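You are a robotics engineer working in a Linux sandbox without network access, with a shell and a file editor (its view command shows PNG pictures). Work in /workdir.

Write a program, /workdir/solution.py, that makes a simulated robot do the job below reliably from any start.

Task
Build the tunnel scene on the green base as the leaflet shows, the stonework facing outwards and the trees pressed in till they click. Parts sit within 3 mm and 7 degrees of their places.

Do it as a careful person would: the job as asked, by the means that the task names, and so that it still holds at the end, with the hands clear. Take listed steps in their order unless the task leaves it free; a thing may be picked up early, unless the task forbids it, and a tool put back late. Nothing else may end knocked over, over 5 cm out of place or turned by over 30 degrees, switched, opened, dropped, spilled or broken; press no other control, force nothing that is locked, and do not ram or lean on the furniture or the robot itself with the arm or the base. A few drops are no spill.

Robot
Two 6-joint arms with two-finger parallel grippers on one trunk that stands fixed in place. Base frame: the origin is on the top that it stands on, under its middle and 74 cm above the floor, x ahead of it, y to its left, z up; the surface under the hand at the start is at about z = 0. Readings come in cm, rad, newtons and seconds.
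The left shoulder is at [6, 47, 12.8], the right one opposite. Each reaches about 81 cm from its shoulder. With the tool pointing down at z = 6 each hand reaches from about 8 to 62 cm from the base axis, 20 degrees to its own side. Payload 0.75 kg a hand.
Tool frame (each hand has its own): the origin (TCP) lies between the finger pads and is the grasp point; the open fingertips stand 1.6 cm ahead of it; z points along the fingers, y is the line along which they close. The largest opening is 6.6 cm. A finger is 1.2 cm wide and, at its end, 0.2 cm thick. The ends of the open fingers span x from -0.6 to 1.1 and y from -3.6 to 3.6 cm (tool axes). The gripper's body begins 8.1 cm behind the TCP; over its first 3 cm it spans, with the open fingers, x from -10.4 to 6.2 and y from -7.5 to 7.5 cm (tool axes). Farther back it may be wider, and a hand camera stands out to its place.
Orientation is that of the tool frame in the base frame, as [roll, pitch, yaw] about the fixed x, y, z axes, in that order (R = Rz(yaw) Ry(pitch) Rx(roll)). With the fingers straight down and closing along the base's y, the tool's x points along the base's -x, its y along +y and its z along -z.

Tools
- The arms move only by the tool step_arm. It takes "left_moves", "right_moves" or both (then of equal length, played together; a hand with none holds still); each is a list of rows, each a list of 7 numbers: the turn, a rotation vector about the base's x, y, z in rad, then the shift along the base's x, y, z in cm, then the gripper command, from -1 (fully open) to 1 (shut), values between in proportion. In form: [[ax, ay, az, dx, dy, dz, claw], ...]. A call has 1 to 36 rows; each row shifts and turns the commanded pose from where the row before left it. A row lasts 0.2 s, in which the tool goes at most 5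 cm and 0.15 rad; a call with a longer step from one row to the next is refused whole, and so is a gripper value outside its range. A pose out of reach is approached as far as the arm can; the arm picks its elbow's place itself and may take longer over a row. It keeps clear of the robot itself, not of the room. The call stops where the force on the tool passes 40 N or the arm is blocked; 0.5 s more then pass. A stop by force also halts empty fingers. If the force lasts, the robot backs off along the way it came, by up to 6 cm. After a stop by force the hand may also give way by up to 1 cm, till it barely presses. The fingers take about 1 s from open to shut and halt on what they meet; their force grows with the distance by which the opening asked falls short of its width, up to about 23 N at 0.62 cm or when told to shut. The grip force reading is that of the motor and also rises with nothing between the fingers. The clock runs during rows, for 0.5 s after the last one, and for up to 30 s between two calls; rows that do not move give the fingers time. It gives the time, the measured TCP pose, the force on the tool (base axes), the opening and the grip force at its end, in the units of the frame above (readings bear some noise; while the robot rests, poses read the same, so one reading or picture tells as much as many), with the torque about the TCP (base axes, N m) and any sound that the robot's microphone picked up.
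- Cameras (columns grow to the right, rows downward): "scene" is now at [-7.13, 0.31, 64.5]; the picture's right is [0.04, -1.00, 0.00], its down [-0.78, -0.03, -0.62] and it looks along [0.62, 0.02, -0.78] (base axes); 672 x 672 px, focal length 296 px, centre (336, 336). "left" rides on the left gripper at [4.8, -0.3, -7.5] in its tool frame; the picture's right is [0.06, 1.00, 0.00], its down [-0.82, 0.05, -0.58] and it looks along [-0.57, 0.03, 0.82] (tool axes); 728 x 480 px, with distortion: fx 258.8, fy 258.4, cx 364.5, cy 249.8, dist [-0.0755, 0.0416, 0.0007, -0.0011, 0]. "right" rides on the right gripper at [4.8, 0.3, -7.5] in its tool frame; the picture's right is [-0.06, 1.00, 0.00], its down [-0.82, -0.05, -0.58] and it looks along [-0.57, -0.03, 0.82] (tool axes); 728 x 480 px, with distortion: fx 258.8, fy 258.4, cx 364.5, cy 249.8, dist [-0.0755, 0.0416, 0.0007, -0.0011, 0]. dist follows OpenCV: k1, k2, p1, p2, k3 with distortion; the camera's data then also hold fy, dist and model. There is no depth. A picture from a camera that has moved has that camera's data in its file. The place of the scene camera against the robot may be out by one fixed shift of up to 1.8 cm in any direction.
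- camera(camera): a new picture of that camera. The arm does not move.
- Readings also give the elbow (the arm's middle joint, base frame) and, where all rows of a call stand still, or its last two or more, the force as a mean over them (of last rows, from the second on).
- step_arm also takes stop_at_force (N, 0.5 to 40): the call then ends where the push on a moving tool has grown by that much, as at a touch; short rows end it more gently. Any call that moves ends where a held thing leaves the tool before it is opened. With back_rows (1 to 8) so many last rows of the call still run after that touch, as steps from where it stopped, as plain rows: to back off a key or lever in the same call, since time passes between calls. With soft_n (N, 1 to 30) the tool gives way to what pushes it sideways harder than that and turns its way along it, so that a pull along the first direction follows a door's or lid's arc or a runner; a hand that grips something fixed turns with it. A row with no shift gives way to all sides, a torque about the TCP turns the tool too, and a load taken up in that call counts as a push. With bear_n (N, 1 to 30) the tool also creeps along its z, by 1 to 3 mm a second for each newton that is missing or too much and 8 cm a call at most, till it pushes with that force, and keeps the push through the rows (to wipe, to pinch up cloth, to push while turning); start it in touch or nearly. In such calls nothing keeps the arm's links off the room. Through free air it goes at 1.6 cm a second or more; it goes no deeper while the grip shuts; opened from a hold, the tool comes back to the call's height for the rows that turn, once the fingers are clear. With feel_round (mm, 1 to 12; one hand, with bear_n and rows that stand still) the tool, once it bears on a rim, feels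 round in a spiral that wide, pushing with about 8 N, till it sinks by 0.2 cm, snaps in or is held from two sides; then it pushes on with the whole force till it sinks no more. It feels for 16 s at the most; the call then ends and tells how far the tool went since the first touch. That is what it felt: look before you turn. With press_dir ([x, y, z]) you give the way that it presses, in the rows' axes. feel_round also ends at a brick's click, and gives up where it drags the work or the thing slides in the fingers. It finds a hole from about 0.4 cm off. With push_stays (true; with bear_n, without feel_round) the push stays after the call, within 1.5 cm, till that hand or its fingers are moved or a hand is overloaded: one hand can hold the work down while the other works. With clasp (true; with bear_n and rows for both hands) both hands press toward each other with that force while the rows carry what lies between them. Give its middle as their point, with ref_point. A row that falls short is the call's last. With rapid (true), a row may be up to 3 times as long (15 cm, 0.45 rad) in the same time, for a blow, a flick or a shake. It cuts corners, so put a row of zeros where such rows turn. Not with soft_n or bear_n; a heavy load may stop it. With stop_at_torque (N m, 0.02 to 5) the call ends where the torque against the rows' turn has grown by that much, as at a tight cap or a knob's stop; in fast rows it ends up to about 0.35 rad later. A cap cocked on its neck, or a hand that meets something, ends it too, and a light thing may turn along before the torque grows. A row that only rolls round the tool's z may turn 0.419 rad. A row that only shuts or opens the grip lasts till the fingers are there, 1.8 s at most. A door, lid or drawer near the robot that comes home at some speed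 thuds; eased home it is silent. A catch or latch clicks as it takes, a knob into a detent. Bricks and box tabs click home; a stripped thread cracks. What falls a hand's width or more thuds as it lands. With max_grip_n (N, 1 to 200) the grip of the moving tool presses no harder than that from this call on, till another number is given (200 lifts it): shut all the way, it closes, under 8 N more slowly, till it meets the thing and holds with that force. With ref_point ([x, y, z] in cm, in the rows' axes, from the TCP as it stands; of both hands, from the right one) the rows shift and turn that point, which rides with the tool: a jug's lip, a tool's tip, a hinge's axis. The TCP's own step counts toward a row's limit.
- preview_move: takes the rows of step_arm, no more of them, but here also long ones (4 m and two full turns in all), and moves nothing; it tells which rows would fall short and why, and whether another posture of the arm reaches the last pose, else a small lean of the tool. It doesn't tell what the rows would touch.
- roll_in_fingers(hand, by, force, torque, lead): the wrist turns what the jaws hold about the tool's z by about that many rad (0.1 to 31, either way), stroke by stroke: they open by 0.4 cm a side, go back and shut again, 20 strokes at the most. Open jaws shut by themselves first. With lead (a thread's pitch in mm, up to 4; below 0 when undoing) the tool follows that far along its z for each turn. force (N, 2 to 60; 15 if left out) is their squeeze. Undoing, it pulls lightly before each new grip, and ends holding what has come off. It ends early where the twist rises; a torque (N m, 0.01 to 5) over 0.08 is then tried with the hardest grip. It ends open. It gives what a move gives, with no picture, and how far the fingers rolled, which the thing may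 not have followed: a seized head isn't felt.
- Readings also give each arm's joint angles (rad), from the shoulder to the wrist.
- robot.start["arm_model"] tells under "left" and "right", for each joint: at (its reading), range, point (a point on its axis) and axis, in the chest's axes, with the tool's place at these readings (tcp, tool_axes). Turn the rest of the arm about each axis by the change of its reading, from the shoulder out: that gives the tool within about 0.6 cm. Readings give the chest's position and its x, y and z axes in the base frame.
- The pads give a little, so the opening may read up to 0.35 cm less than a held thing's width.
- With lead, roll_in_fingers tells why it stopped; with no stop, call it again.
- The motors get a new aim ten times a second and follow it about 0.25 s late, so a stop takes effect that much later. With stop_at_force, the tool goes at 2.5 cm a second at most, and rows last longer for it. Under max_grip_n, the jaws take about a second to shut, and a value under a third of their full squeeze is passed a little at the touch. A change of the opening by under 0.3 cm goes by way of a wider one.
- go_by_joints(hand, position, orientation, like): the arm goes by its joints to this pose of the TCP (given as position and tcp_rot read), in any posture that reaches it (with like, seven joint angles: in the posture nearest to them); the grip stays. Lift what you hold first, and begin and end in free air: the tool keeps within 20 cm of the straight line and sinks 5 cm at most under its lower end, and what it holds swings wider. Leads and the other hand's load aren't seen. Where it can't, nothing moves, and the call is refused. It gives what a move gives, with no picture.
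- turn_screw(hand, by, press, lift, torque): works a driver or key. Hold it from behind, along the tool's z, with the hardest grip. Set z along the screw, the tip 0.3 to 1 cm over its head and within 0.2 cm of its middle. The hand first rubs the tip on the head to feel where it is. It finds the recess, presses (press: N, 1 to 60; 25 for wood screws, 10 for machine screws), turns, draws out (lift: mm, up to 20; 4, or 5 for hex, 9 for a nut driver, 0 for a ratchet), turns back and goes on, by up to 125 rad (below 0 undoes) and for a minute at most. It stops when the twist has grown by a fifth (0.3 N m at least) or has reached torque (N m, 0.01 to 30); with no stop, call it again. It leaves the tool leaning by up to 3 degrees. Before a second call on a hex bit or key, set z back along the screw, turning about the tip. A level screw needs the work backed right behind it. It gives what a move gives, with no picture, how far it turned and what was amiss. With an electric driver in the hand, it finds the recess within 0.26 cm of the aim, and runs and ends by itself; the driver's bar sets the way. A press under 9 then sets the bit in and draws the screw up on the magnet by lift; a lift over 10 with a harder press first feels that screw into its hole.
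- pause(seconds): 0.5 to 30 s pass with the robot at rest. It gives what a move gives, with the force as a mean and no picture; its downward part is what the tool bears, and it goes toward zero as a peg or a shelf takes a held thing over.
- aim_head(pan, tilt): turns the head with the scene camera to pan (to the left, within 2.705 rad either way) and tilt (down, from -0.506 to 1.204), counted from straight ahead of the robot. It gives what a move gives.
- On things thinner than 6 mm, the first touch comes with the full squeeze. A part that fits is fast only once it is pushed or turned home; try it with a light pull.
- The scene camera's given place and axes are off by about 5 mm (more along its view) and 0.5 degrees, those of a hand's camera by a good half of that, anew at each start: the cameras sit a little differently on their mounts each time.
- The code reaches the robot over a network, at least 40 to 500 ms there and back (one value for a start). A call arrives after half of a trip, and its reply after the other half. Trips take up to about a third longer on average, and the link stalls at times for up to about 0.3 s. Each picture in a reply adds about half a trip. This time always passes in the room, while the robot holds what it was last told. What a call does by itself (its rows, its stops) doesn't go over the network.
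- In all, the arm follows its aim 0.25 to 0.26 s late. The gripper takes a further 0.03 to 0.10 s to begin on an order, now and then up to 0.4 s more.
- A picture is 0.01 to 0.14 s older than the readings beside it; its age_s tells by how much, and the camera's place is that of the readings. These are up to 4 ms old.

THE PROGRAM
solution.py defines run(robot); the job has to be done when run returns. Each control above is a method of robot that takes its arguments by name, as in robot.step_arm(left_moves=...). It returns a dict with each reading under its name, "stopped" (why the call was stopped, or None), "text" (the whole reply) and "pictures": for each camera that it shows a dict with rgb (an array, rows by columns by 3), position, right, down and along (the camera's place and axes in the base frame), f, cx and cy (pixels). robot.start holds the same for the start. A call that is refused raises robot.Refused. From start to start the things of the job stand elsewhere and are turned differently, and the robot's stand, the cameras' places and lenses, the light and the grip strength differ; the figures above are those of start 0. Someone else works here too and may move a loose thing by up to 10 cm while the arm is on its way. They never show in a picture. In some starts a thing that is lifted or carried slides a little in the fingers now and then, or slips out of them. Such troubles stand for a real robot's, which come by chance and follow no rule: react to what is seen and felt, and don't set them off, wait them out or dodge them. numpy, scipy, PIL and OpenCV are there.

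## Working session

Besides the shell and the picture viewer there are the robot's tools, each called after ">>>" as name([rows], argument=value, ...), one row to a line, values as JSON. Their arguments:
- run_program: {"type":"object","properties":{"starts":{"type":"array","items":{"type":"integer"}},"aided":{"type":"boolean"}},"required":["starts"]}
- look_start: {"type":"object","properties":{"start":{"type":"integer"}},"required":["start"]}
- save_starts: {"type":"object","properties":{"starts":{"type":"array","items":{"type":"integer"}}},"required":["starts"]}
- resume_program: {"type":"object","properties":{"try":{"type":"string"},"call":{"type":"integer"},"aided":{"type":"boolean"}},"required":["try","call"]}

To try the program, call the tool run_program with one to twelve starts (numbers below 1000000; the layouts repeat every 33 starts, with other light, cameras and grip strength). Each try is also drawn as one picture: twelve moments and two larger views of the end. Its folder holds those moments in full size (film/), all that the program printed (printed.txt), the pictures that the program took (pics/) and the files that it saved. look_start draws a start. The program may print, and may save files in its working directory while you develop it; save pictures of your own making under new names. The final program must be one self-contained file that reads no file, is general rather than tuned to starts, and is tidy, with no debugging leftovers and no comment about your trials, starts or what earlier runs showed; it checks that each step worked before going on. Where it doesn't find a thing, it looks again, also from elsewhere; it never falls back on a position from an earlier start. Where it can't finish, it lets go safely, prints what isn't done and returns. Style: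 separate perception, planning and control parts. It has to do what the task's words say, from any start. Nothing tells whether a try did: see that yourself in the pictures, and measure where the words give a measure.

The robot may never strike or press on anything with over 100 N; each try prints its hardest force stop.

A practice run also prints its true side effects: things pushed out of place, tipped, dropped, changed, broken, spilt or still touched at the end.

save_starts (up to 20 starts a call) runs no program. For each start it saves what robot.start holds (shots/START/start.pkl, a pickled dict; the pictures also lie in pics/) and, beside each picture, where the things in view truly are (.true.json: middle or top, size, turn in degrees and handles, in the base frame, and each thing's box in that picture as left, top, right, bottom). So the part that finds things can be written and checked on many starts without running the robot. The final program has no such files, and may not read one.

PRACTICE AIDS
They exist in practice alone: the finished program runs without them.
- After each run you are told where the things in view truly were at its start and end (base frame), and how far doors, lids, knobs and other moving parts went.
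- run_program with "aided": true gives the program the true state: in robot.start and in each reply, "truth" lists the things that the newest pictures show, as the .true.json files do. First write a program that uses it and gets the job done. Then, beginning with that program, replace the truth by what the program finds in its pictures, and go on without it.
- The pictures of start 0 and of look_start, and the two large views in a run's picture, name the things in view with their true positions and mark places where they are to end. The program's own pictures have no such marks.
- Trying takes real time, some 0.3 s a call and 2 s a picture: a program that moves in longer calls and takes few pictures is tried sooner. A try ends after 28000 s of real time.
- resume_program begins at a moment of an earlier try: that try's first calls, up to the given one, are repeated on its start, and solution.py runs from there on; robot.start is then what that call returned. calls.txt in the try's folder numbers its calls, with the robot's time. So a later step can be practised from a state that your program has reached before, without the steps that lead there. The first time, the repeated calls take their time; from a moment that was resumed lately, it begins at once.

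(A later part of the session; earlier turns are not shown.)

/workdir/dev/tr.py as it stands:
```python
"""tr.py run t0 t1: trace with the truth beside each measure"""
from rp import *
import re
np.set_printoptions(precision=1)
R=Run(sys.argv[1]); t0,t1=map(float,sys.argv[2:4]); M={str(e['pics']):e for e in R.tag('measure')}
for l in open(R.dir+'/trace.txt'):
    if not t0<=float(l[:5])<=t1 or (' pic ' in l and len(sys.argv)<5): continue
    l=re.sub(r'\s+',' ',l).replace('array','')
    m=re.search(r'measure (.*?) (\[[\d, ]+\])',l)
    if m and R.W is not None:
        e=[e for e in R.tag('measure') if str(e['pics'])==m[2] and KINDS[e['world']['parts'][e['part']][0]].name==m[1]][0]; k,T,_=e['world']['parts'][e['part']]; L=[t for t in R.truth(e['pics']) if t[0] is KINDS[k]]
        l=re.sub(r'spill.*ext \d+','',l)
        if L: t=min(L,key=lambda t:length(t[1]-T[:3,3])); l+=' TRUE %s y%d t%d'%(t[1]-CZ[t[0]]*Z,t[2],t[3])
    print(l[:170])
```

```bash
cd /workdir && cat src/f_planning.py src/g_control.py
```

```text
# ======================================================================================
# Planning
# ======================================================================================

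LIFT = 2.2  # a part is drawn up by this much before it is carried
PARKING_COST = 6.0
CEILING = pose((0, 0, 7.2 - TABLE_TOP))  # the table raised to above anything that may stand on it
HOME = {hand: joint_angles(inverse(SHOULDER[hand]) @ pose((27, 41 * side, 26), np.diag([-1.0, 1, -1])))
        for hand, side in zip(HANDS, SIDES)}


def other(hand):
    return HANDS[1 - HANDS.index(hand)]


def gape(grip):
    """The opening with which the fingers come to a grip and leave it."""
    return min(grip.width + 1.5, WIDE_OPEN)


def fits(grip, opening):
    """Whether shut fingers with this opening hold a part by a grip."""
    return max(grip.width - 0.6, SHUT) < opening < grip.width + 0.35


@dataclass(eq=False)
class Station:
    """A pose at which a part is taken up or put down."""
    pose: np.ndarray
    way_in: np.ndarray  # offsets in the world through which it passes; at the last one it first touches
    cost: float = 0.0
    seat: np.ndarray = None  # set if it is a seat on the base
    goal: bool = False


@cache
def grasps_of(kind):
    """All ways to take a part: each of its grips from all directions in which the hand has room."""
    grasps = []
    for grip in kind.grips:
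        ahead = X if grip.axis @ Z else -Z
        level = np.column_stack([np.cross(grip.axis, ahead), grip.axis, ahead])
        turns = spin(grip.axis, np.arange(48) * 7.5 * DEG)[:, None] @ level @ spin(Z, [0, np.pi])
        poses = pose(grip.point, turns.reshape(-1, 3, 3)) @ pose((-PAD_X, 0, grip.beyond - FINGERTIP))
        hand, part = hand_solids(poses, grip.width + 0.6)[:2] + hand_solids(poses, gape(grip)), [(kind.shape, ORIGIN)]
        for T in poses[(clearance(hand[:4], part, 0.1, 0) > 0.03) & (clearance(hand[4:], part, 0.6, 0.5) > 0.5)]:
            local = apply(inverse(T), kind.shape.probes)
            deepest = local[abs(local[:, 0] - PAD_X) < 1.0, 2].min()
            grasps.append(Grasp(grip, T, FINGERTIP - deepest + 1.2))
    return grasps


def tool_attitudes(count):
    """Random attitudes in which the tool points more or less down."""
    headings, rolls = spin(Z, RANDOM.uniform(0, 2 * np.pi, (2, count)))
    return headings @ spin(Y, np.pi - RANDOM.uniform(0, 65 * DEG, count)) @ rolls


def posture_cost(q):
    """Grows as the arm nears its full stretch, where it moves coarsely."""
    cost = (0.72 / q[..., 2]) ** 4 + 0.08 * q[..., 5] ** 2 + 0.1 * q[..., 3] ** 2 + (0.35 / q[..., 4]) ** 4
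    return np.where(within_limits(q, margin=0.08), cost, np.inf)


def cheapest_chain(costs, stations):
    """The cheapest carries (from, option, to) that lead from the first station to a goal.

    costs[station, option] is the cost of having a hand and grasp at a station.
    """
    arriving = np.array([station.cost for station in stations])
    to_go, levels = np.array([0 if station.goal else np.inf for station in stations]), []
    for _ in range(3):
        onward = costs + (to_go + arriving)[:, None]
        total = costs + onward.min(0)
        to_go = total.min(1)
        levels.append((to_go[0], total.argmin(1), onward.argmin(0)))
    count = min(range(3), key=lambda level: levels[level][0])
    if np.isinf(levels[count][0]):
        return np.inf, []
    chain, here = [], 0
    for _, option, there in levels[count::-1]:
        chain.append((here, option[here], there[option[here]]))
        here = chain[-1][2]
    return levels[count][0], chain


class Planner:
    """Chooses grasps, places to put a part down for a new grasp, viewpoints and routes."""

    def __init__(self, world):
        self.world, self.calibration = world, world.calibration
        self.failures = []  # (hand, tool pose) at which taking up or putting down has gone wrong

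    # ---- grasps and stations

    def next_carry(self, kind, seat):
        """The next carry that serves to fill a seat, as (hold, station), or None.

        If a part is held already, the carry begins with that hold. Parts that are in the way are put aside first.
        """
        world, goal = self.world, replace(self._seat_station(kind, seat), cost=0, goal=True)
        on_seat = self._parts_near(kind, goal.pose, 0.05)
        if world.hold:
            usable = world.hold.part.kind is kind and not on_seat
            return usable and self._carry_to(goal, [world.hold.part]) or self.carry_aside(world.hold.part)
        parts = [part for part in on_seat or world.loose_parts(kind) if part.kind is kind]
        carry = len(on_seat) < 2 and parts and self._carry_to(goal, parts)
        places = [goal.pose] + [part.pose for part in parts]
        for part in on_seat + [part for T in places for part in self._parts_near(kind, T, 4) if parts and part not in parts]:
            carry = carry or self.carry_aside(part)
        return carry or None

    def carry_aside(self, part):
        """A carry of a part to any safe place, or None."""
        goals = [replace(station, goal=True) for station in self._parking(part, leaving=True) if station.seat is None]
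        return self._best_carry(part, goals)[1]

    def _carry_to(self, goal, parts):
        plans = [self._best_carry(part, [goal]) for part in parts]
        if min(cost for cost, _ in plans) > PARKING_COST + 1:
            plans = [self._best_carry(part, [goal] + self._parking(part)) for part in parts]
        return min(plans, key=lambda plan: plan[0])[1]

    def _parts_near(self, kind, T, distance):
        """The loose parts that lie within some distance of a part at a given pose."""
        return [part for part in self.world.loose_parts() if part not in map(self.world.load, HANDS)
                and clearance([(kind.shape, T[None])], [(part.kind.shape, part.pose)], distance)[0] < distance]

    def way_up(self, part):
        """The offsets through which a part is lifted: straight out of any slot, then away from close neighbours."""
        ends = LIFT * Z + np.vstack([0 * X, 0.9 * spin(Z, np.arange(8) * np.pi / 4) @ X])
        room = clearance([(part.kind.shape, shifted(part.pose, ends))], self.world.things(but=part), 0.8)
        return np.array([TAB * Z, ends[room.argmax()]])

    def _seat_station(self, kind, seat, yaw=0.0):
        T = self.calibration.base() @ seat
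        return Station(T @ flat_pose(0, 0, 0, yaw), kind.way_in @ T[:3, :3].T, PARKING_COST, seat)

    def _parking(self, part, leaving=False):
        """Free places for a part in the rack, on the base and on flat ground, its own unless it is to leave that."""
        world, kind, held = self.world, part.kind, part if self.world.hold or not leaving else None
        stations = [Station(T, np.outer([2.6, TAB], Z), PARKING_COST + 1) for T in kind.perches if kind is not TRACK]
        alike = [plate for plate in PLATES if plate is kind or {plate, kind} == set(WALLS)]
        stations += [self._seat_station(plate, slot, yaw) for plate in alike for slot in plate.seats for yaw in (0, np.pi)]
        stations = [s for s in stations if clearance([(kind.shape, s.pose[None])], world.things(but=held), 0.1)[0] > 0.05]
        kept_free = [(due.shape, self.calibration.base() @ seat) for due, seat in world.open_steps()]
        return stations + self._flat_places(kind, world.solids(but=held) + kept_free)

    def _flat_places(self, kind, solids):
        """For each way in which a part can lie, the best level and roomy places between the two arms."""
        cell, eye = 0.5, np.array([0, -10, 1000.0])
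        points = grid(np.arange(-24, 24, cell), np.arange(-32, 11, cell), 0.0)
        reach, material = (a.reshape(points.shape[:2]) for a in cast(solids, eye, points.reshape(-1, 3) - eye))
        heights = np.float32((1 - reach) * eye[2])
        firm = np.where((material == MAT) | (material == GRASS) | (heights < TABLE_TOP + 0.05), heights, -9)
        far = np.max([length((points - self.calibration.footing(hand)[:3, 3])[..., :2]) for hand in HANDS], 0)
        crowding = np.minimum(cv2.dilate(heights, cv2.getStructuringElement(cv2.MORPH_ELLIPSE, (29, 29))) - heights, 8)

        def footprint(corners, margin):
            outline = cv2.convexHull(np.int32(np.round(corners[:, :2] / cell)) + 22)
            return widened(cv2.fillConvexPoly(np.zeros((45, 45), np.uint8), outline, 1), margin / cell).astype(np.uint8)

        stations = []
        for (rank, up), yaw in product(enumerate(kind.rests), np.arange(12) * 30 * DEG):
            lying = pose(rotation=turn(yaw * Z) @ swing(up, Z)) @ pose(-kind.shape.middle)
            corners = apply(lying, kind.shape.corners)
            low = corners[:, 2].min()
            uneven = (cv2.dilate(heights, footprint(corners, 1.0), borderValue=99)
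                      - cv2.erode(firm, footprint(corners[corners[:, 2] < low + 0.15], 0.5)))
            dislike = np.where(uneven < 0.05, far + crowding, np.inf)
            for _ in range(2):
                best = np.unravel_index(dislike.argmin(), dislike.shape)
                if np.isfinite(dislike[best]):
                    stations.append(Station(shifted(lying, points[best] + (heights[best] - low) * Z),
                                            np.outer([1.6, 0], Z), PARKING_COST + min(rank, 1)))
                dislike[length(points - points[best]) < 10] = np.inf
        return stations

    def _best_carry(self, part, stations):
        """The cost of the best chain of carries that takes a part to a goal among the stations, and its first carry.

        Reach is worked out for all grasps at all stations, room only for those that come into question.
        """
        hold, kind = self.world.hold, part.kind
        stations = [Station(part.pose, self.way_up(part)[::-1], np.inf), *stations]
        grasps = grasps_of(kind) * (not hold or len(stations) > 2) + ([hold.grasp] if hold else [])
        twins = pose(rotation=spin(Z, np.arange(kind.symmetry) * 2 * np.pi / kind.symmetry))
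        tools = twins[:, None] @ np.array([grasp.pose for grasp in grasps])
        costs = np.array([[self._reach_costs(hand, station, tools, grasps) for hand in HANDS]
                          for station in stations])
        checked = np.isinf(costs)
        if hold:
            costs[0], checked[0] = np.inf, True
            costs[0, HANDS.index(hold.hand), 0, -1] = 0
        while True:
            cost, chain = cheapest_chain(costs.min(2).reshape(len(stations), -1), stations)
            ends = [(a, b, *divmod(option, len(grasps))) for here, option, there in chain for a, b in ((there, here), (here, there))]
            unchecked = [(a, b, h) for a, b, h, g in ends if not checked[a, h, costs[a, h, :, g].argmin(), g]]
            if not unchecked:
                break
            a, b, h = unchecked[-1]
            through = np.where(checked[a, h], np.inf, costs[a, h] + np.minimum(costs[b, h].min(0), 50))
            batch = np.argsort(through, axis=None)[:min(40, np.isfinite(through).sum())]
            k, g = np.unravel_index(batch, through.shape)
            costs[a, h, k, g] += self._room_costs(HANDS[h], part, stations[a], tools[k, g], [grasps[i] for i in g])
            checked[a, h, k, g] = True
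        if not chain:
            return cost, None
        here, option, there = chain[0]
        h, g = divmod(option, len(grasps))
        first, last = (costs[end, h, :, g].argmin() for end in (here, there))
        return cost, (Hold(HANDS[h], part, replace(grasps[g], pose=tools[first, g])),
                      replace(stations[there], pose=stations[there].pose @ twins[last - first]))

    def _reach_costs(self, hand, station, tools, grasps):
        """What it costs to bring the tool to each of the poses at a station, with the ways in and out."""
        tools = station.pose @ tools
        tilts = np.arccos(np.clip(-tools[..., 2, 2], -1, 1))
        chosen = np.nonzero(tilts < 66 * DEG)
        T, leads = tools[chosen], np.array([grasp.lead for grasp in grasps])[chosen[1]]
        ways = [T, T @ pose(-leads[:, None] * Z), shifted(T, station.way_in[0])]
        costs = np.full(tilts.shape, np.inf)
        failed = sum(np.exp(-(((T - there)[:, :3] * (1.3, 1.3, 1.3, 0.3)) ** 2).sum((1, 2)))
                     for used, there in self.failures if used == hand)
        costs[chosen] = (posture_cost(self.calibration.readings(hand, np.array(ways))).max(0)
                         + np.where(failed < 3.5, 4 * np.maximum(failed - 1, 0) ** 2, np.inf))
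        return costs + (tilts / (35 * DEG)) ** 2 + np.array([grasp.grip.cost for grasp in grasps]) / 2

    def _room_costs(self, hand, part, station, tools, grasps):
        """What the nearness of other things adds to the cost of tool poses at a station.

        The open hand comes and goes along its fingers, the shut one along the station's way in.
        """
        world, tools = self.world, station.pose @ tools
        leads, gapes, widths, reaches = np.array([(grasp.lead, gape(grasp.grip), grasp.grip.width, grasp.grip.beyond)
                                                  for grasp in grasps]).T[..., None]
        open_ways = [tools @ pose(-share * leads * Z) for share in (0, 0.5, 1)]
        shut_ways = [shifted(tools, offset) for offset in (0, *station.way_in)]
        q = self.calibration.readings(hand, np.concatenate(open_ways + shut_ways))
        body, things, fixtures = world.arm(hand, q)[2:4], world.things(but=part), world.fixtures()

        def fingers(ways, openings):
            return hand_solids(np.concatenate(ways), np.concatenate([openings] * len(ways)))[:2]

        def cost(room, least, enough):
            room = np.minimum(room.reshape(-1, len(tools)).min(0), enough)
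            return np.where(room > least, 4 * ((enough - room) / (enough - least)) ** 2, np.inf)

        rules = ((fingers(open_ways, gapes), things, 0.15, 0.9),
                 (fingers(shut_ways, widths - 0.9), things, -0.35, 0.6),
                 (fingers(shifted(np.array(open_ways), (0.68 + reaches / 2) * Z), gapes), world.ground(), 0.5, 0.9),
                 (fingers(open_ways + shut_ways, gapes), fixtures, 0.3, 1.5),
                 (body, fixtures, 1.4, 3), (body, things + world.ground(), 0.5, 2))
        return cost(room_to_foot(q, gapes.max()), 0, 1.2) + sum(
            cost(clearance(links, solids, enough, least), least, enough) for links, solids, least, enough in rules)

    def off_the_ground(self, tool, opening):
        """A tool pose, raised if the fingertips would touch the ground there."""
        tools = shifted(tool, np.outer(np.arange(0, 1, 0.01), Z))
        return tools[(clearance(hand_solids(tools, opening)[:2], self.world.ground(), 0.1) > 0.095).argmax()]

    def righting_push(self, part, upright):
        """A hand, and the poses through which its shut fingers come down beside a leaning portal and push it upright."""
        outward = upright[:3, 1] * np.sign(part.pose[:3, 2] @ upright[:3, 1])
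        spot = apply(upright, max((grip.point for grip in part.kind.grips), key=lambda point: point[2]))
< truncated lines 268-327 >
...ess=-np.inf, obstacles=()):
        """For each posture, how far an arm and its load keep from everything else, up to `enough`."""
        world, hold = self.world, self.world.hold
        load, links = world.load(hand), world.arm(hand, q)[:4]
        if load:
            links.append((load.kind.shape, self.calibration.tool(hand, q) @ inverse(hold.grasp.pose)))
        solids = [*obstacles, *world.arm(other(hand)), *world.solids(but=load)] + [(TABLE, CEILING)] * world.uncharted
        return np.minimum(clearance(links[::-1], solids, enough, hopeless),
                          2 * room_to_foot(q, world.arms[hand].opening))

    def route(self, hand, goal, tries):
        """The roomiest of some paths that lead an arm to a goal, and whether it has room enough."""
        best, least_lack = None, np.inf
        for path in islice(self._paths(hand, np.array([self.world.arms[hand].q, goal])), tries):
            if within_limits(path[2:], margin=-0.04).all():
                room = self.room(hand, path, 2.2)
                gone = np.cumsum([0, *length(np.diff(tool_pose(path)[:, :3, 3], axis=0))])
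                needed = np.minimum(np.minimum(room[0] + 0.2 * np.maximum(gone - 3, 0),
                                               room[-1] + 0.2 * np.maximum(gone[-1] - gone - 3, 0)), 2.2)
                if (room > needed - 0.15).all():
                    return path, True
                lack = ((needed - room) / np.maximum(0.6 * needed, 0.15)).max()
                if lack < least_lack - 0.05:
                    best, least_lack = path, lack
        return best, least_lack < 1

    def _paths(self, hand, ends):
        """Paths between two postures that go up, across and down: plain ones first, then ones with random detours."""
        tools = self.calibration.tool(hand, ends)
        heights, plain = tools[:, 2, 3], ((0, 0), (3, 0), (6, 0), (10, 0), (15, 0), (6, 1), (15, 1))
        for k, (rise, by_home) in enumerate(cycle(plain)):
            detours = RANDOM.normal(size=(3, 6)) * RANDOM.choice((0, 0.3), (3, 1)) * (k >= len(plain))
            climbs = np.maximum(min(heights.min() + rise + 0.4 * np.ptp(heights), 28) - heights, 0)
            legs = []
            for T, q, climb_by, slant in zip(tools, ends, climbs, detours):
                offsets = np.outer(np.linspace(0, climb_by, 6)[1:], (*slant[:2], 1))
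                leg = self.calibration.readings(hand, shifted(T, offsets), min(q[2], 0.55))
                legs.append([q, *takewhile(lambda posture: within_limits(posture, margin=-0.02), leg)])
            middle = HOME[hand] if by_home else (legs[0][-1] + legs[1][-1]) / 2
            yield densified(np.array([*legs[0], middle + detours[2], *legs[1][::-1]]), 0.05)


def densified(path, step):
    """A path of postures with more put in between, so that no joint turns by more than `step` at once."""
    return np.vstack([np.linspace(a, b, int(abs(b - a).max() / step) + 1, endpoint=False)
                      for a, b in zip(path, path[1:])] + [path[-1:]])


# ======================================================================================
# Control: moving the soft arms
# ======================================================================================

FAST, LADEN, SLOW, CREEP = 4.5, 3.0, 1.2, 0.15  # paces, in cm a row


class Setback(Exception):
    """A step has not gone as planned; the job looks again and plans anew."""


class Link:
    """The connection to the robot, with its newest readings. It passes the sounds of catches on to a listener."""

    def __init__(self, robot):
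        self.robot, self.readings, self.listener = robot, robot.start, lambda hand, sound: None
        self.arms = {hand: Arm(self, hand) for hand in HANDS}

    def step(self, hand, rows):
        """Plays rows; tells whether all of them were in reach."""
        try:
            self.readings = self.robot.step_arm(**{hand + "_moves": rows})
        except self.robot.Refused as refusal:
            raise Setback(f"a move was refused: {refusal}") from refusal
        for sound in re.findall("snap|click|pop", str(self.readings.get("heard"))):
            self.listener(hand, sound)
        if self.readings["stopped"]:
            for arm in self.arms.values():
                arm.guess_command(arm.q)
            raise Setback(self.readings["stopped"])
        return "out of reach" not in self.readings["text"]

    def picture(self, name):
        picture = Picture(name, self.robot.camera(camera=name)["pictures"][name])
        if name in HANDS:
            self.arms[name].note_camera_place(picture.reported)
        return picture


class Arm:
    """One arm. Its motors' aims are set so as to make up for gravity and for friction in the joints.

    Rows only shift the commanded pose, which can't be read, so the belief about it is corrected after free moves.
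    """

    FRICTION = np.array([0.0050, 0.0105, 0.0080, 0.0030, 0.0035, 0.0050])
    SOFTNESS = np.array([0, 3.8, 4.5, 36, 22, 33]) * 1e-5  # rad for each N cm
    ROWS_PER_CALL = 36

    def __init__(self, link, hand):
        self.link, self.hand = link, hand
        self.claw, self.reading_errors = -1.0, []
        self.guess_command(self.q + self.sag(self.q))

    def guess_command(self, aims):
        """Sets the belief about the commanded pose from the motors' likely aims."""
        self.command, self.free_moves = tool_pose(aims), 0

    def _reading(self):
        position, angles = (self.link.readings[self.hand + key] for key in ("_position", "_tcp_rot"))
        return pose(position, Rotation.from_euler("xyz", angles).as_matrix())

    def note_camera_place(self, reported):
        """The reading of the tool is off by a fixed shift from what the camera's reported place implies."""
        self.reading_errors.append(gap(self._reading(), reported @ inverse(CAMERA_MOUNT[self.hand]))[:3])

    @property
    def q(self):
        error = np.mean(self.reading_errors or [0], axis=0)
        return joint_angles(inverse(SHOULDER[self.hand]) @ shifted(self._reading(), -error))

    @property
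    def opening(self):
        return self.link.readings[self.hand + "_opening"]

    @staticmethod
    def sag(q):
        """How far each motor has to aim past a joint angle to hold it against gravity."""
        upper, fore, tool = (T[..., :3, :] for T in link_poses(q))
        hand = tool[..., 2] - 0.1 * tool[..., 0]
        levers = [np.vecdot(v, np.cross(upper[..., 1], Z)) for v in (fore[..., 3] / FOREARM, fore[..., 2], hand)]
        twists = [np.vecdot(np.cross(Z, hand), axis) for axis in (fore[..., 2], fore[..., 1], tool[..., 2])]
        return -1e-3 * np.stack([0 * levers[0], 18.5 * levers[0] + 8.3 * levers[1] + 1.6 * levers[2],
                                 10.1 * levers[1] + 0.8 * levers[2],
                                 10.9 * twists[0], 6.7 * twists[1], 9.8 * twists[2]], -1)

    def give(self, force):
        """How far the joints give way when the tool presses straight down with some force."""
        heights = tool_pose(self.q + 1e-5 * np.eye(7, 6, -1))[:, 2, 3]
        return force * self.SOFTNESS * (heights[1:] - heights[0]) * 1e5

    def _send(self, poses):
        """Leads the commanded pose through the given ones, a row each unless the step is too long for that."""
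        aims = [self.command]
        for T in poses:
            aims.extend(between(aims[-1], T, int(stride(gap(T, aims[-1])) / 4.9) + 1))
        for first in range(0, len(aims) - 1, self.ROWS_PER_CALL):
            batch = np.array(aims[first:first + self.ROWS_PER_CALL + 1])
            steps = gap(batch[1:], batch[:-1]).tolist()
            in_reach = self.link.step(self.hand, [[*step[3:], *step[:3], self.claw] for step in steps])
            self.command, holding = batch[-1], self.q + self.sag(self.q)
            if not in_reach or stride(gap(self.command, tool_pose(holding))) > 4:
                self.guess_command(holding)
                raise Setback(f"the {self.hand} arm hasn't got to where it was sent")

    def follow(self, path, pace, touching=False):
        """Goes through a list of joint readings and comes to rest with no joint about to slip."""
        path = densified(np.vstack([self.q, path]), 0.02)
        rows_gone = np.cumsum([0, *stride(gap(tool_pose(path[1:]), tool_pose(path[:-1]))) / pace + 1e-9])
        count = 1 if rows_gone[-1] < 0.4 else int(rows_gone[-1] + 2.5)
        speeds = np.minimum(1, np.minimum(0.5 * np.arange(1, count + 1), 0.35 * np.arange(count, 0, -1)))
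        marks = np.cumsum(speeds) / speeds.sum() * rows_gone[-1]
        wanted = np.column_stack([np.interp(marks, rows_gone, joint) for joint in path.T])
        lean, aims = np.zeros(6), []
        for before, q in zip([path[0], *wanted], wanted):
            lean = np.clip(lean + (q - before) / 0.0006, -1, 1)
            aims.append(q + self.sag(q) + lean * self.FRICTION)
        rest = path[-1] + self.sag(path[-1])
        self._send(tool_pose(np.array(aims + [aims[-1]] * 2 + [rest])))
        moved = np.ptp(path, axis=0) > 0.02
        if moved.any() and not touching:
            self.free_moves += 1
            error = np.clip(self.q - path[-1], -0.03, 0.03) * moved
            self.command = tool_pose(rest + error / min(self.free_moves, 5))

        self.claw = float(np.clip(1 - 2 * opening / WIDE_OPEN, -1, 1))
        self._send([self.command] * 2)


def stride(steps):
    """The size of steps in cm, with a turn counted like the shift that takes as long."""
    return np.maximum(length(steps[..., :3]), 33 * length(steps[..., 3:]))


class Pilot:
    """Moves the hands to poses in the world."""

    HOVER = 0.45  # the height over a narrow place at which a part is lined up
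    LIGHT_PUSH = 0.7  # aiming so far past what stops the tool presses it with some 5 N

    def __init__(self, world, planner):
        self.world, self.planner, self.arms, self.calibration = world, planner, world.arms, world.calibration

    def travel(self, hand, postures, tries=7):
        """Goes to the first of the postures to which there is a way; tells whether there was one."""
        for q in islice(postures, 8):
            path, free = self.planner.route(hand, q, tries)
            if free:
                self.arms[hand].follow(path, LADEN if self.world.load(hand) else FAST)
                return True
        return False

    def travel_to(self, hand, T):
        if not self.travel(hand, [self.calibration.readings(hand, T)], tries=50):
            raise Setback(f"there is no free way for the {hand} hand")

    def go_home(self, hand):
        """Takes an empty hand out of the way, slowly if room is tight, and opens it."""
        if abs(self.arms[hand].q - HOME[hand]).max() > 0.05:
            path, free = self.planner.route(hand, HOME[hand], tries=50)
            if path is None:
                raise Setback(f"there is no way back for the {hand} hand")
            self.arms[hand].follow(path, FAST if free else SLOW, touching=not free)
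        if self.arms[hand].claw > -1:
            self.arms[hand].set_grip(WIDE_OPEN)

    def glide(self, hand, *goals, touching=False, pace=SLOW):
        """Takes the tool slowly along straight lines."""
        corners = [self.world.tool(hand), *goals]
        path = self.calibration.readings(hand, np.concatenate([between(A, B, 6) for A, B in zip(corners, goals)]), 0.45)
        if not within_limits(path, margin=-0.06).all() or abs(np.diff([self.arms[hand].q, *path], axis=0)).max() > 0.4:
            raise Setback(f"the {hand} arm is at the end of its reach")
        self.arms[hand].follow(path, pace, touching)

    def trim(self, hand, goal, point, height_slack=0.15):
        """Brings a point of the tool frame closely to where it is at the goal pose.

        The three big joints move in jerks, so small misses are taken out by a slight lean of the wrist.
        """
        slack = np.array([0.025, 0.025, height_slack / 2, 0.012, 0.012, 0.004])
        if stride(gap(goal, self.world.tool(hand))) > 1.0:
            self.glide(hand, goal)
        for attempt in range(7):
            q = self.arms[hand].q
            poses = self.calibration.tool(hand, q + 1e-5 * np.eye(7, 6, -1)) @ pose(point)
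            miss, J = gap(goal @ pose(point), poses[0]) / slack, (gap(poses[1:], poses[0]) / slack).T * 1e5
            if abs(miss).max() < 2.0 + 0.3 * attempt:
                return
            options = []
            for big in product((0, 1), repeat=3):
                step = np.linalg.lstsq(np.vstack([J * (*big, 1, 1, 1), 10 * np.eye(6)]), [*miss, *[0] * 6])[0]
                options.append((length(J @ step - miss) ** 2 + (1 + 0.5 * attempt) * sum(big), step))
            step = min(options, key=lambda option: option[0])[1]
            self.arms[hand].follow([q + step / max(abs(step).max() / 0.08, 1)], SLOW, touching=True)
        if (abs(apply(goal, point) - apply(self.world.tool(hand), point)) > 0.3 + 2 * slack[:3]).any():
            raise Setback(f"the {hand} hand is held up")

    def lower(self, hand, start, end):
        """Lowers the tool along a line in short steps, so that it only presses lightly on what may stop it.

        Gives the height over the end that is left.
        """
        line, stalls = gap(start, end), 0
        height = gap(self.world.tool(hand), end)[2]
        while height > 0.15 and stalls < 2:
            step = min(height, self.LIGHT_PUSH)
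            aside = line[:3] * (1, 1, 0) * np.clip((height - step) / line[2], 0, 1)
            self.glide(hand, shifted(end, aside + (height - step) * Z), touching=True)
            before, height = height, gap(self.world.tool(hand), end)[2]
            stalls += before - height < 0.3 * step
        return height

    def press(self, hand, goal, point, force, radius=0.0):
        """Presses down toward a goal with some newtons, while a point of the tool frame circles and twists over it."""
        phases = np.linspace(0, 4 * np.pi, 25 if radius else 1)
        sizes = radius * np.minimum(1, np.minimum(phases, phases[::-1]) / 1.5)
        steps = np.outer(sizes * np.cos(phases), (1, 0, 0, 0, 0, 0)) + np.outer(sizes * np.sin(phases), (0, 1, 0, 0, 0, 0.04))
        steps[:, 2] = gap(self.world.tool(hand), goal)[2] - 0.15
        path = self.calibration.readings(hand, nudged(goal @ pose(point), steps) @ pose(-point))
        self.arms[hand].follow(path - self.arms[hand].give(force), 0.35, touching=True)

    def shoulder_arc(self, hand, point):
        """The shift of a point of the tool frame, and the turn of the joints, per cm that the shoulder alone lifts it."""
        joints = np.eye(6)[1]
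        places = apply(self.calibration.tool(hand, self.arms[hand].q + np.outer([0, 1e-4], joints)), point)
        shift = (places[1] - places[0]) * 1e4
        return shift / shift[2], joints / shift[2]

    def relax(self, hand):
        self.arms[hand].follow([self.arms[hand].q], SLOW, touching=True)
```

```bash
cd /workdir && sed -n 264,330p src/f_planning.py; cat src/b_kit.py
```

```text
    def righting_push(self, part, upright):
        """A hand, and the poses through which its shut fingers come down beside a leaning portal and push it upright."""
        outward = upright[:3, 1] * np.sign(part.pose[:3, 2] @ upright[:3, 1])
        spot = apply(upright, max((grip.point for grip in part.kind.grips), key=lambda point: point[2]))
        turns = tool_attitudes(1500)
        turns = turns[turns[..., 2] @ outward < -0.36]
        tip_radii = abs(outward @ turns) @ (0.5, 0.18, 0)
        ends = pose(spot + np.outer(tip_radii + 0.25, outward), turns) @ pose((-PAD_X, 0, -FINGERTIP))
        ways = np.array([shifted(ends, 2 * outward + 3 * Z), shifted(ends, 2 * outward), ends])
        q = np.array([self.calibration.readings(hand, ways) for hand in HANDS])
        costs, solids = posture_cost(q).max(1) + 6 * turns[:, 2, 2], self.world.solids(but=part)
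        for h, k in zip(*np.unravel_index(np.argsort(costs, axis=None)[:np.isfinite(costs).sum()], costs.shape)):
            arm = self.world.arm(HANDS[h], q[h, :, k], 0)
            if clearance(arm[:2], solids, 0.5).min() > 0.4 and clearance(arm[2:4], solids, 1.5).min() > 1.4:
                return HANDS[h], ways[:, k]
        return None

    # ---- viewpoints

    def viewpoints(self, hand, target, distances, dislike, obstacles=()):
        """Postures with room around them from which a hand's camera faces a point, best first, with the camera's places.

        `dislike` gives a cost for each direction from the point to the camera.
        """
        count = 2500
        turns = tool_attitudes(count)
        toward = -(turns @ spin(Y, RANDOM.uniform(-52 * DEG, -14 * DEG, count)))[..., 2]
        spans = RANDOM.uniform(*distances, count)
        eyes = target + spans[:, None] * toward
        q = self.calibration.readings(hand, pose(eyes - turns @ CAMERA_MOUNT[hand][:3, 3], turns))
        costs = 0.3 * posture_cost(q) + 0.6 * abs(q - self.world.arms[hand].q).max(1) + spans / 6 + dislike(toward)
        best = np.argsort(costs)[:np.isfinite(costs).sum()]
        for first in range(0, len(best), 100):
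            batch = best[first:first + 100]
            for k in batch[self.room(hand, q[batch], 2.5, 2.4, obstacles) > 2.4]:
                yield q[k], eyes[k]

    def watch_posts(self, hold, station):
        """Postures from which the free hand sees a held part going into a station, best first."""
        shape, hand = hold.part.kind.shape, hold.hand
        tool = station.pose @ hold.grasp.pose
        tools = [self.world.tool(hand), shifted(tool, station.way_in[-1]), tool @ pose(-hold.grasp.lead * Z)]
        arms = [self.world.arm(hand, self.calibration.readings(hand, T)) for T in tools]
        low = shifted(station.pose, station.way_in[-1])
        points, solids = apply(low, shape.points[::3]), self.world.solids(but=hold.part) + arms[1]

        def dislike(toward):
            return 3 * (1 - abs(toward @ tool[:3, 1])) + 4 * (toward[..., 2] - 0.5) ** 2

        def worth(view):
            rays = points - view[1]
            reach, behind = cast(solids, view[1], rays)
            shown = np.minimum(reach, cast([(shape, low)], view[1], rays)[0]) > 0.99
            telling = np.mean(shown * np.where((behind == shape.material[::3]) | (behind == ROBOT), 0.3, 1))
            return np.log(telling + 1e-3) - 0.3 * dislike(unit(-rays.mean(0))) - np.log(length(rays.mean(0)))

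        near = 9 + 1.3 * shape.radius
        views = self.viewpoints(other(hand), apply(low, shape.middle) + station.way_in[0] / 3, (near, near + 14), dislike,
                                [solid for arm in arms for solid in arm[3::-1]])
        return [q for q, _ in sorted(islice(views, 40), key=worth, reverse=True)]

    # ---- routes

    def room(self, hand, q, enough, hopeless=-np.inf, obstacles=()):
        """For each posture, how far an arm and its load keep from everything else, up to `enough`."""
        world, hold = self.world, self.world.hold
        load, links = world.load(hand), world.arm(hand, q)[:4]


# ======================================================================================
# The kit, as the leaflet shows it
# ======================================================================================
# World frame: fixed to the work board, with its origin where the middle of the base's top
# belongs; x runs to the right, y to the back, z up. A seated part has z = 0 on the base's top.

WOOD, MAT, GRASS, STONE, TURF, LEAF, BARK, BRICK, SLATE, CREAM, ROBOT, MOTLEY = range(12)
TABLE_TOP, MAT_TOP, RACK_TOP, BATTEN_TOP = -3.3, -2.2, -1.0, -1.5
TAB, CHAMFER = 0.8, 0.25  # the depth of a slot, and of the funnel at its mouth
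LEAN = 8 * DEG  # how far a portal can tip in its slot
BED_DEPTH, HUT_DEPTH = 0.3, 0.3
HUT_PLACE = (10.5, -6.2)
TREE_HOLES = ((12.0, 7.8), (-11.5, 7.5), (-10.5, -7.0))
SIDES = (1, -1)


def arch(material, outer, inner, axis, half):
    """The convex pieces of an arch whose right half lies between two lines of points."""
    return [(material, prism(np.array([outer[k], outer[k + 1], inner[k + 1], inner[k]]) * (side, 1), axis, half))
            for side in SIDES for k in range(len(outer) - 1)]


def base_shape():
    cuts = [rectangle(0, 0, 14.9, 2.7), rectangle(*HUT_PLACE, 1.7, 1.3), rectangle(0, 0, 15.1, 11)[::-1]]
    cuts += [lathe([(0.43, 0)], hole) for hole in TREE_HOLES]
    for y in SIDES:
        cuts += [rectangle(0, 4.25 * y, 2.2, 0.6), rectangle(0, 7.7 * y, 2.2, 2.0)]
        for x in SIDES:
            cuts += [rectangle(3.4 * x, 4.0 * y, 0.425, 0.8), rectangle(3.4 * x, 7.58 * y, 0.425, 2.0)]
    return Shape([(WOOD, box(15.1, 11, (MAT_TOP, 0)))], [(GRASS, cut) for cut in cuts], spacing=0.4)


def board_shape():
    pieces = [(WOOD, box(33, (-18.6, 11.4), (TABLE_TOP, MAT_TOP))),
              (WOOD, box((-32.25, -17), (-16.1, 11), (MAT_TOP, RACK_TOP)))]
    pieces += [(WOOD, box(0.4, 2.5, (MAT_TOP, BATTEN_TOP)) + (x, -15.9, 0)) for x in (-4.5, 4.5, 19.5, 28.5)]
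    return Shape(pieces, [(MAT, rectangle(0, -3.6, 33, 15, MAT_TOP)[::-1])], spacing=0.8)


def track_shape():
    sleepers = [(STONE, box(7.2, 0.82, (0.66, 0.78)) + (0, 1.27 * side, 0)) for side in SIDES]
    return Shape([(STONE, box(7.25, 2.49, (0, 0.66)))] + sleepers, spacing=0.3)


def portal_shape():
    outer = [(4.65, 0), (4.65, 3.3), (4.65, 6.2), (2.2, 6.2), (0, 6.2)]
    inner = [(3.2, 0), (3.7, 3.3), (3.45, 4.15), (2.2, 4.95), (0, 5.25)]
    tabs = [(STONE, box(0.6, 0.22, (-TAB, 0)) + (4 * side, 0, 0)) for side in SIDES]
    return Shape(arch(STONE, outer, inner, 1, 0.3) + tabs + [(STONE, box(2.2, 0.3, (6.2, 6.8)))])


def wall_shape(high_end):
    pieces = [box((-2.8, -2.05), 0.3, (0, 1.1)), box(1.8, 0.22, (-TAB, 0)),
              prism([(-2.05, 0), (-2.05, 1.1), (2.25, 3.8), (2.8, 3.8), (2.8, 0)], 1, 0.3)]
    return Shape([(STONE, corners * (high_end, 1, 1)) for corners in pieces], spacing=0.2)


def hill_shape():
    outer = [(4.8, 0), (4.8, 4.8), (4.66, 6.0), (4.05, 7.16), (2.95, 8.05), (1.54, 8.6), (0, 8.77)]
    inner = [(3.88, 0), (3.88, 3.3), (3.56, 3.87), (3.07, 4.41), (2.27, 4.89), (1.21, 5.22), (0, 5.34)]
    tabs = [(TURF, box(2, 0.4, (-TAB, 0)) + (0, 4.25 * side, 0)) for side in SIDES]
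    bushes = [(LEAF, lathe([(0.55, -0.05), (0.3, 0.28)], sides=6) @ turn(-0.2 * y * X).T + (x, y, z))
              for x, y, z in ((1.6, -3.6, 7.55), (-1.45, -2.8, 8.1), (0.2, -0.9, 8.67), (-1.2, 2.3, 8.3), (1.4, 3.3, 7.8))]
    return Shape(arch(TURF, outer, inner, 0, 2.88) + tabs + bushes, spacing=0.3)


def slope_shape():
    wedge = prism([(-2.8, 0), (-2.8, 0.76), (1.49, 3.83), (2.8, 4.47), (2.8, 0)], 0, 2.88)
    rock = lathe([(0.67, 2.0), (1.29, 3.4), (1.36, 4.5), (1.0, 5.6), (0.47, 6.25)], sides=10) * (1, 0.8, 1)
    return Shape([(TURF, wedge), (TURF, box(2, 1.8, (-TAB, 0))), (STONE, rock - 0.2 * Y)])


def hut_shape():
    return Shape([(BRICK, box(1.5, 1.1, (0, 1.9))), (SLATE, prism([(-1.2, 1.9), (1.2, 1.9), (0, 2.7)], 0, 1.6)),
                  (BRICK, box((0.92, 1.3), (0.3, 0.68), (2.1, 3.1))),
                  (CREAM, box((-1.15, -0.4), (-1.12, -1.0), (0.05, 1.5)))], spacing=0.15)


def tree_shape():
    crown = [(0.4, 1.35), (0.93, 2.0), (1.25, 2.8), (1.33, 3.8), (1.24, 4.8), (0.92, 5.6), (0.3, 6.2)]
    return Shape([(BARK, lathe([(0.25, -TAB), (0.25, 1.5)], sides=10)), (LEAF, lathe(crown)),
                  (BARK, lathe([(0.67, -0.03), (0.66, 0.1), (0.26, 0.5)], sides=10))], spacing=0.15)


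BASE, BOARD = base_shape(), board_shape()
TABLE = Shape([(WOOD, box(72, (-45, 33), (TABLE_TOP - 10, TABLE_TOP)))], spacing=100)
CABLES = Shape([(MOTLEY, box((-73, -59.5), (-40, 31), (TABLE_TOP, TABLE_TOP + 2)))], spacing=100)
ROOM_WALLS = [Shape([(MOTLEY, box(x, y, (-10, 60)))], spacing=100)
              for x, y in (((-90, -73), 60), ((71.5, 90), 60), (90, (33, 50)))]
LEAFLET = Shape([(MOTLEY, prism([(14.9, TABLE_TOP), (35.8, 21.2), (45, TABLE_TOP)], 0, 23))], spacing=3)


@dataclass(eq=False)
class Grip:
    """A way to hold a part: the point between the pads, the line along which they close and the width there."""
    point: tuple
    axis: np.ndarray
    width: float
    cost: float = 0.0
    beyond: float = 0.25  # how far the fingertips reach past the point
    flat: bool = True  # whether the pads lie on flat faces, which holds the part square to them


@dataclass(eq=False)
class Kind:
    """One sort of part."""
    name: str
    shape: Shape
    seats: list  # its poses on the base, in the order in which they are filled
    depth: float  # how far it sinks into a seat
    way_in: list  # the offsets from a seat, in its own axes, through which it comes down to the seat's mouth
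    grips: list
    rests: list  # those of its axes that may point up when it is put down on a flat place
    perches: list = ()  # its poses in the rack or on the battens
    symmetry: int = 1  # in how many turns about its z it is the same
    pattern: tuple = None  # points on its patterned face, and the way through to the plain face
    clicks: bool = False


def track_kind():
    return Kind("track", track_shape(), [flat_pose(-7.45 * side, 0, -BED_DEPTH) for side in SIDES], BED_DEPTH,
                way_in=[(0, 0, 2.0), (0, 0, BED_DEPTH)],
                grips=[Grip((x, 0, 0.53), Y, 4.98, abs(x)) for x in (0, -1.5, 1.5)],
                rests=[Z], perches=[flat_pose(x, -15.9, BATTEN_TOP) for x in (0, 24)], symmetry=2,
                pattern=(grid(np.arange(-6.5, 6.6, 0.23), np.array([-1.6, -1.2, 1.2, 1.6]), 0.78), -0.78 * Z))


def portal_kind():
    places = [(0, 5.8, 0)] + [(x * side, z, cost) for side in SIDES for x, z, cost in ((1.4, 5.7, 1), (3.6, 5.2, 3))]
    face = [(x, -0.3, z) for x in np.arange(-4, 4.1, 0.25) for z in (5.55, 5.85)]
    face += [(4.15 * side, -0.3, z) for z in np.arange(1, 5.4, 0.2) for side in SIDES]
    return Kind("portal", portal_shape(), [flat_pose(3.4 * side, 0, 0, 90 * DEG * side) for side in SIDES], TAB,
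                way_in=[(0, 0, 2.6), (0, 0, TAB)],
                grips=[Grip((x, 0, z), Y, 0.6, cost) for x, z, cost in places]
                + [Grip((4.15 * side, 0, 3.0), X, 1.0, 5, beyond=0.0, flat=False) for side in SIDES],
                rests=[Y, -Y], perches=[flat_pose(-24.5, y, RACK_TOP, yaw) for y in (3.9, 8.9) for yaw in (0, np.pi)],
                pattern=(np.array(face), 0.6 * Y))


def wall_kind(name, high_end):
    places = (0.5, 1.4, 0), (-0.3, 1.4, 0.1), (-1.05, 1.25, 0.4), (1.5, 2.0, 0.8)
    face = [(x * high_end, -0.3, z) for x in np.arange(-1.6, 2.4, 0.25) for z in np.arange(0.5, 1.7 + 0.6 * x, 0.25)]
    return Kind(name, wall_shape(high_end),
                [flat_pose(-3.4 * high_end * side, 7.58 * side, 0, -90 * DEG * high_end * side) for side in SIDES], TAB,
                way_in=[(-0.9 * high_end, 0, 2.6), (-0.04 * high_end, 0, TAB)],
                grips=[Grip((x * high_end, 0, z), Y, 0.6, cost) for x, z, cost in places]
                + [Grip((0, 0, 0.7), X, 5.6, 5, beyond=0.0)]
                + [Grip((x * high_end, 0, top / 2), Z, top, 7, beyond=0.0) for x, top in ((2.5, 3.8), (-2.5, 1.1))],
                rests=[Y, -Y], pattern=(np.array(face), 0.6 * Y),
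                perches=[flat_pose(x, y, RACK_TOP, yaw) for x, y, yaw in product((-28.5, -20.5), (-6.1, -1.1), (0, np.pi))])


def hill_kind():
    grips = [Grip((0, 0, 7.55), X, 5.76)]
    for side in SIDES:
        grips += [Grip((0, 1.5 * side, 7.55), X, 5.76, 1.5), Grip((0, 3.7 * side, 5.4), X, 5.76, 3),
                  Grip((1.6 * side, 0, 7.05), Z, 3.5, 5, flat=False)]
        grips += [Grip((2.1 * side, y, 1.6), Y, 0.92, 5) for y in (-4.34, 4.34)]
    return Kind("hill", hill_shape(), [flat_pose(0, 0)], TAB, way_in=[(0, 0, 8.6), (0, 0, 6.2), (0, 0, TAB)],
                grips=grips, rests=[Z, X, -X, Y, -Y])


def slope_kind():
    rock = [Grip((0, -0.2, z), turn(yaw * Z) @ X, 2.3, cost + 0.5 * np.sin(yaw), beyond=0.5, flat=False)
            for z, cost in ((4.3, 0), (5.0, 1)) for yaw in np.arange(8) * np.pi / 8]
    return Kind("slope", slope_shape(), [flat_pose(0, 7.7, 0, np.pi), flat_pose(0, -7.7)], TAB,
                way_in=[(0, -1.0, 5.6), (0, -0.7, 3.7), (0, -0.04, TAB)],
                grips=rock + [Grip((0, 0.8, 1.8), X, 5.76, 1)], rests=[Z, X, -X, -Y])


def hut_kind():
    return Kind("hut", hut_shape(), [flat_pose(*HUT_PLACE, -HUT_DEPTH)], HUT_DEPTH,
                way_in=[(0, 0, 2.0), (0, 0, HUT_DEPTH)],
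                grips=[Grip((0, 0, 1.2), X, 3.05), Grip((0, 0, 1.2), Y, 2.3, 1), Grip((0, 0, 1.35), Z, 2.75, 7)],
                rests=[Z, X, -X, Y, -Y])


def tree_kind():
    return Kind("tree", tree_shape(), [flat_pose(*hole) for hole in TREE_HOLES], TAB, way_in=[(0, 0, 2.6), (0, 0, TAB)],
                grips=[Grip((0, 0, 3.8 + z), X, 2.55, 5 * abs(z), beyond=0.9, flat=False) for z in (0, -1, 1)],
                rests=[Y], perches=[flat_pose(x, -14, RACK_TOP) for x in (-30, -24.5, -19)], symmetry=24, clicks=True)


TRACK, PORTAL, HILL, SLOPE, HUT, TREE = track_kind(), portal_kind(), hill_kind(), slope_kind(), hut_kind(), tree_kind()
WALLS = wall_kind("right-hand wall", -1), wall_kind("left-hand wall", 1)
PLATES = (PORTAL, *WALLS)
STEPS = [(kind, kind.seats[k]) for kinds in ((TRACK,), (PORTAL,), WALLS, (HILL,), (SLOPE,), (HUT,), (TREE,))
         for k in range(len(kinds[0].seats)) for kind in kinds]
```

```bash
cd /workdir/dev && ./py tr.py 020_start175 1540 1720 | cut -c1-260 | head -80
```

```text
Traceback (most recent call last):
  File "/workdir/dev/tr.py", line 5, in <module>
    R=Run(sys.argv[1]); t0,t1=map(float,sys.argv[2:4]); M={str(e['pics']):e for e in R.tag('measure')}
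  File "/workdir/dev/rp.py", line 8, in __init__
    s.dir=name if name.startswith('/') else sorted(glob.glob('/workdir/runs/'+name.replace('_','_start')))[-1]; s.name=s.dir.split('/')[-1].replace('start','')
                                            ~~~~~~~~~~~~~~~~~~~~~~~~~~~~~~~~~~~~~~~~~~~~~~~~~~~~~~~~~~~~~~^^^^
IndexError: list index out of range
```

```bash
cd /workdir/dev && ./py tr.py 020_175 1540 1720 | cut -c1-260 | head -70
```

```text
 1540 !! snap None 
 1542 press 3.5 [-0. 0.01 0.01] 
 1544 grip left 2.79 2.81 
 1546 grip left 4.05 4.11 
 1548 measure tree [221, 222] agr 0.84 sup 0.87  [-0. 0.01 0.02 -0.06 0.08 -0. ]  TRUE [-11.5   7.5   0. ] y92 t0
 1555 grip left 6.6 6.6 
 1560 plan tree [-10.5 -7. ] ('left', 1, 'from', ([-31.59, -16.87, -0.66]), 'to', ([ -7.7 , -26. , -1.97]), 'tilt 54', 'call', 751) 
 1580 grip left 4.05 4.11 
 1585 measure tree [224] agr 0.80 sup 0.90  [-0.02 -0.19 -0.06 1.21 0.81 -0.97]  TRUE [-34.1 -17.2  -4.3] y269 t109
 1587 trim 1 [ 0.01 -0.05 -0.03 -0.01 -0.13 0.07] 
 1589 SETBACK the left arm hasn't got to where it was sent t: 1589.2 left_position: [17.51, 38.14, 2.75] left_tcp_rot: [3.014, 0.597, -1.691] left_contact_force: [0.6, -2
 1589 !! None stopped in row 3 (left hand): the force on the tool passed its limit at 40 N (the readings are from after the stop) (hand on the robot's body); the commande
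 1590 SETBACK stopped in row 3 (left hand): the force on the tool passed its limit at 40 N (the readings are from after the stop) (hand on the robot's body); the commande
 1596 grip left 6.6 6.6 
 1596 plan tree [-10.5 -7. ] None 
 1596 LOSE tree 
 1596 SETBACK no way is found to bring a tree to its seat 
 1623 discover [-35.32 -17.18 -2.22] [227, 228, 226] 
 1623 found tree [-31.61 -17.06 -0.66] [-121.8 -50.44 89.22] agr 0.80 sup 0.82 spill 0.00 pat 1.00 ext 130 
 1623 plan tree [-10.5 -7. ] None 
 1623 LOSE tree 
 1623 SETBACK no way is found to bring a tree to its seat 
 1654 discover [-35.32 -17.18 -2.22] [230, 231, 229] 
 1654 found tree [-31.6 -17.07 -0.69] [-73.88 -90.62 57.04] agr 0.84 sup 0.82 spill 0.00 pat 1.00 ext 119 
 1654 plan tree [-10.5 -7. ] None 
 1654 LOSE tree 
 1654 SETBACK no way is found to bring a tree to its seat 
 1688 discover [-35.34 -17.23 -2.24] [233, 234, 232] 
 1688 found tree [-31.61 -17.06 -0.68] [137.57 -13.39 -96.83] agr 0.83 sup 0.82 spill 0.00 pat 1.00 ext 123 
 1688 plan tree [-10.5 -7. ] None 
 1688 LOSE tree 
 1688 SETBACK no way is found to bring a tree to its seat 
```

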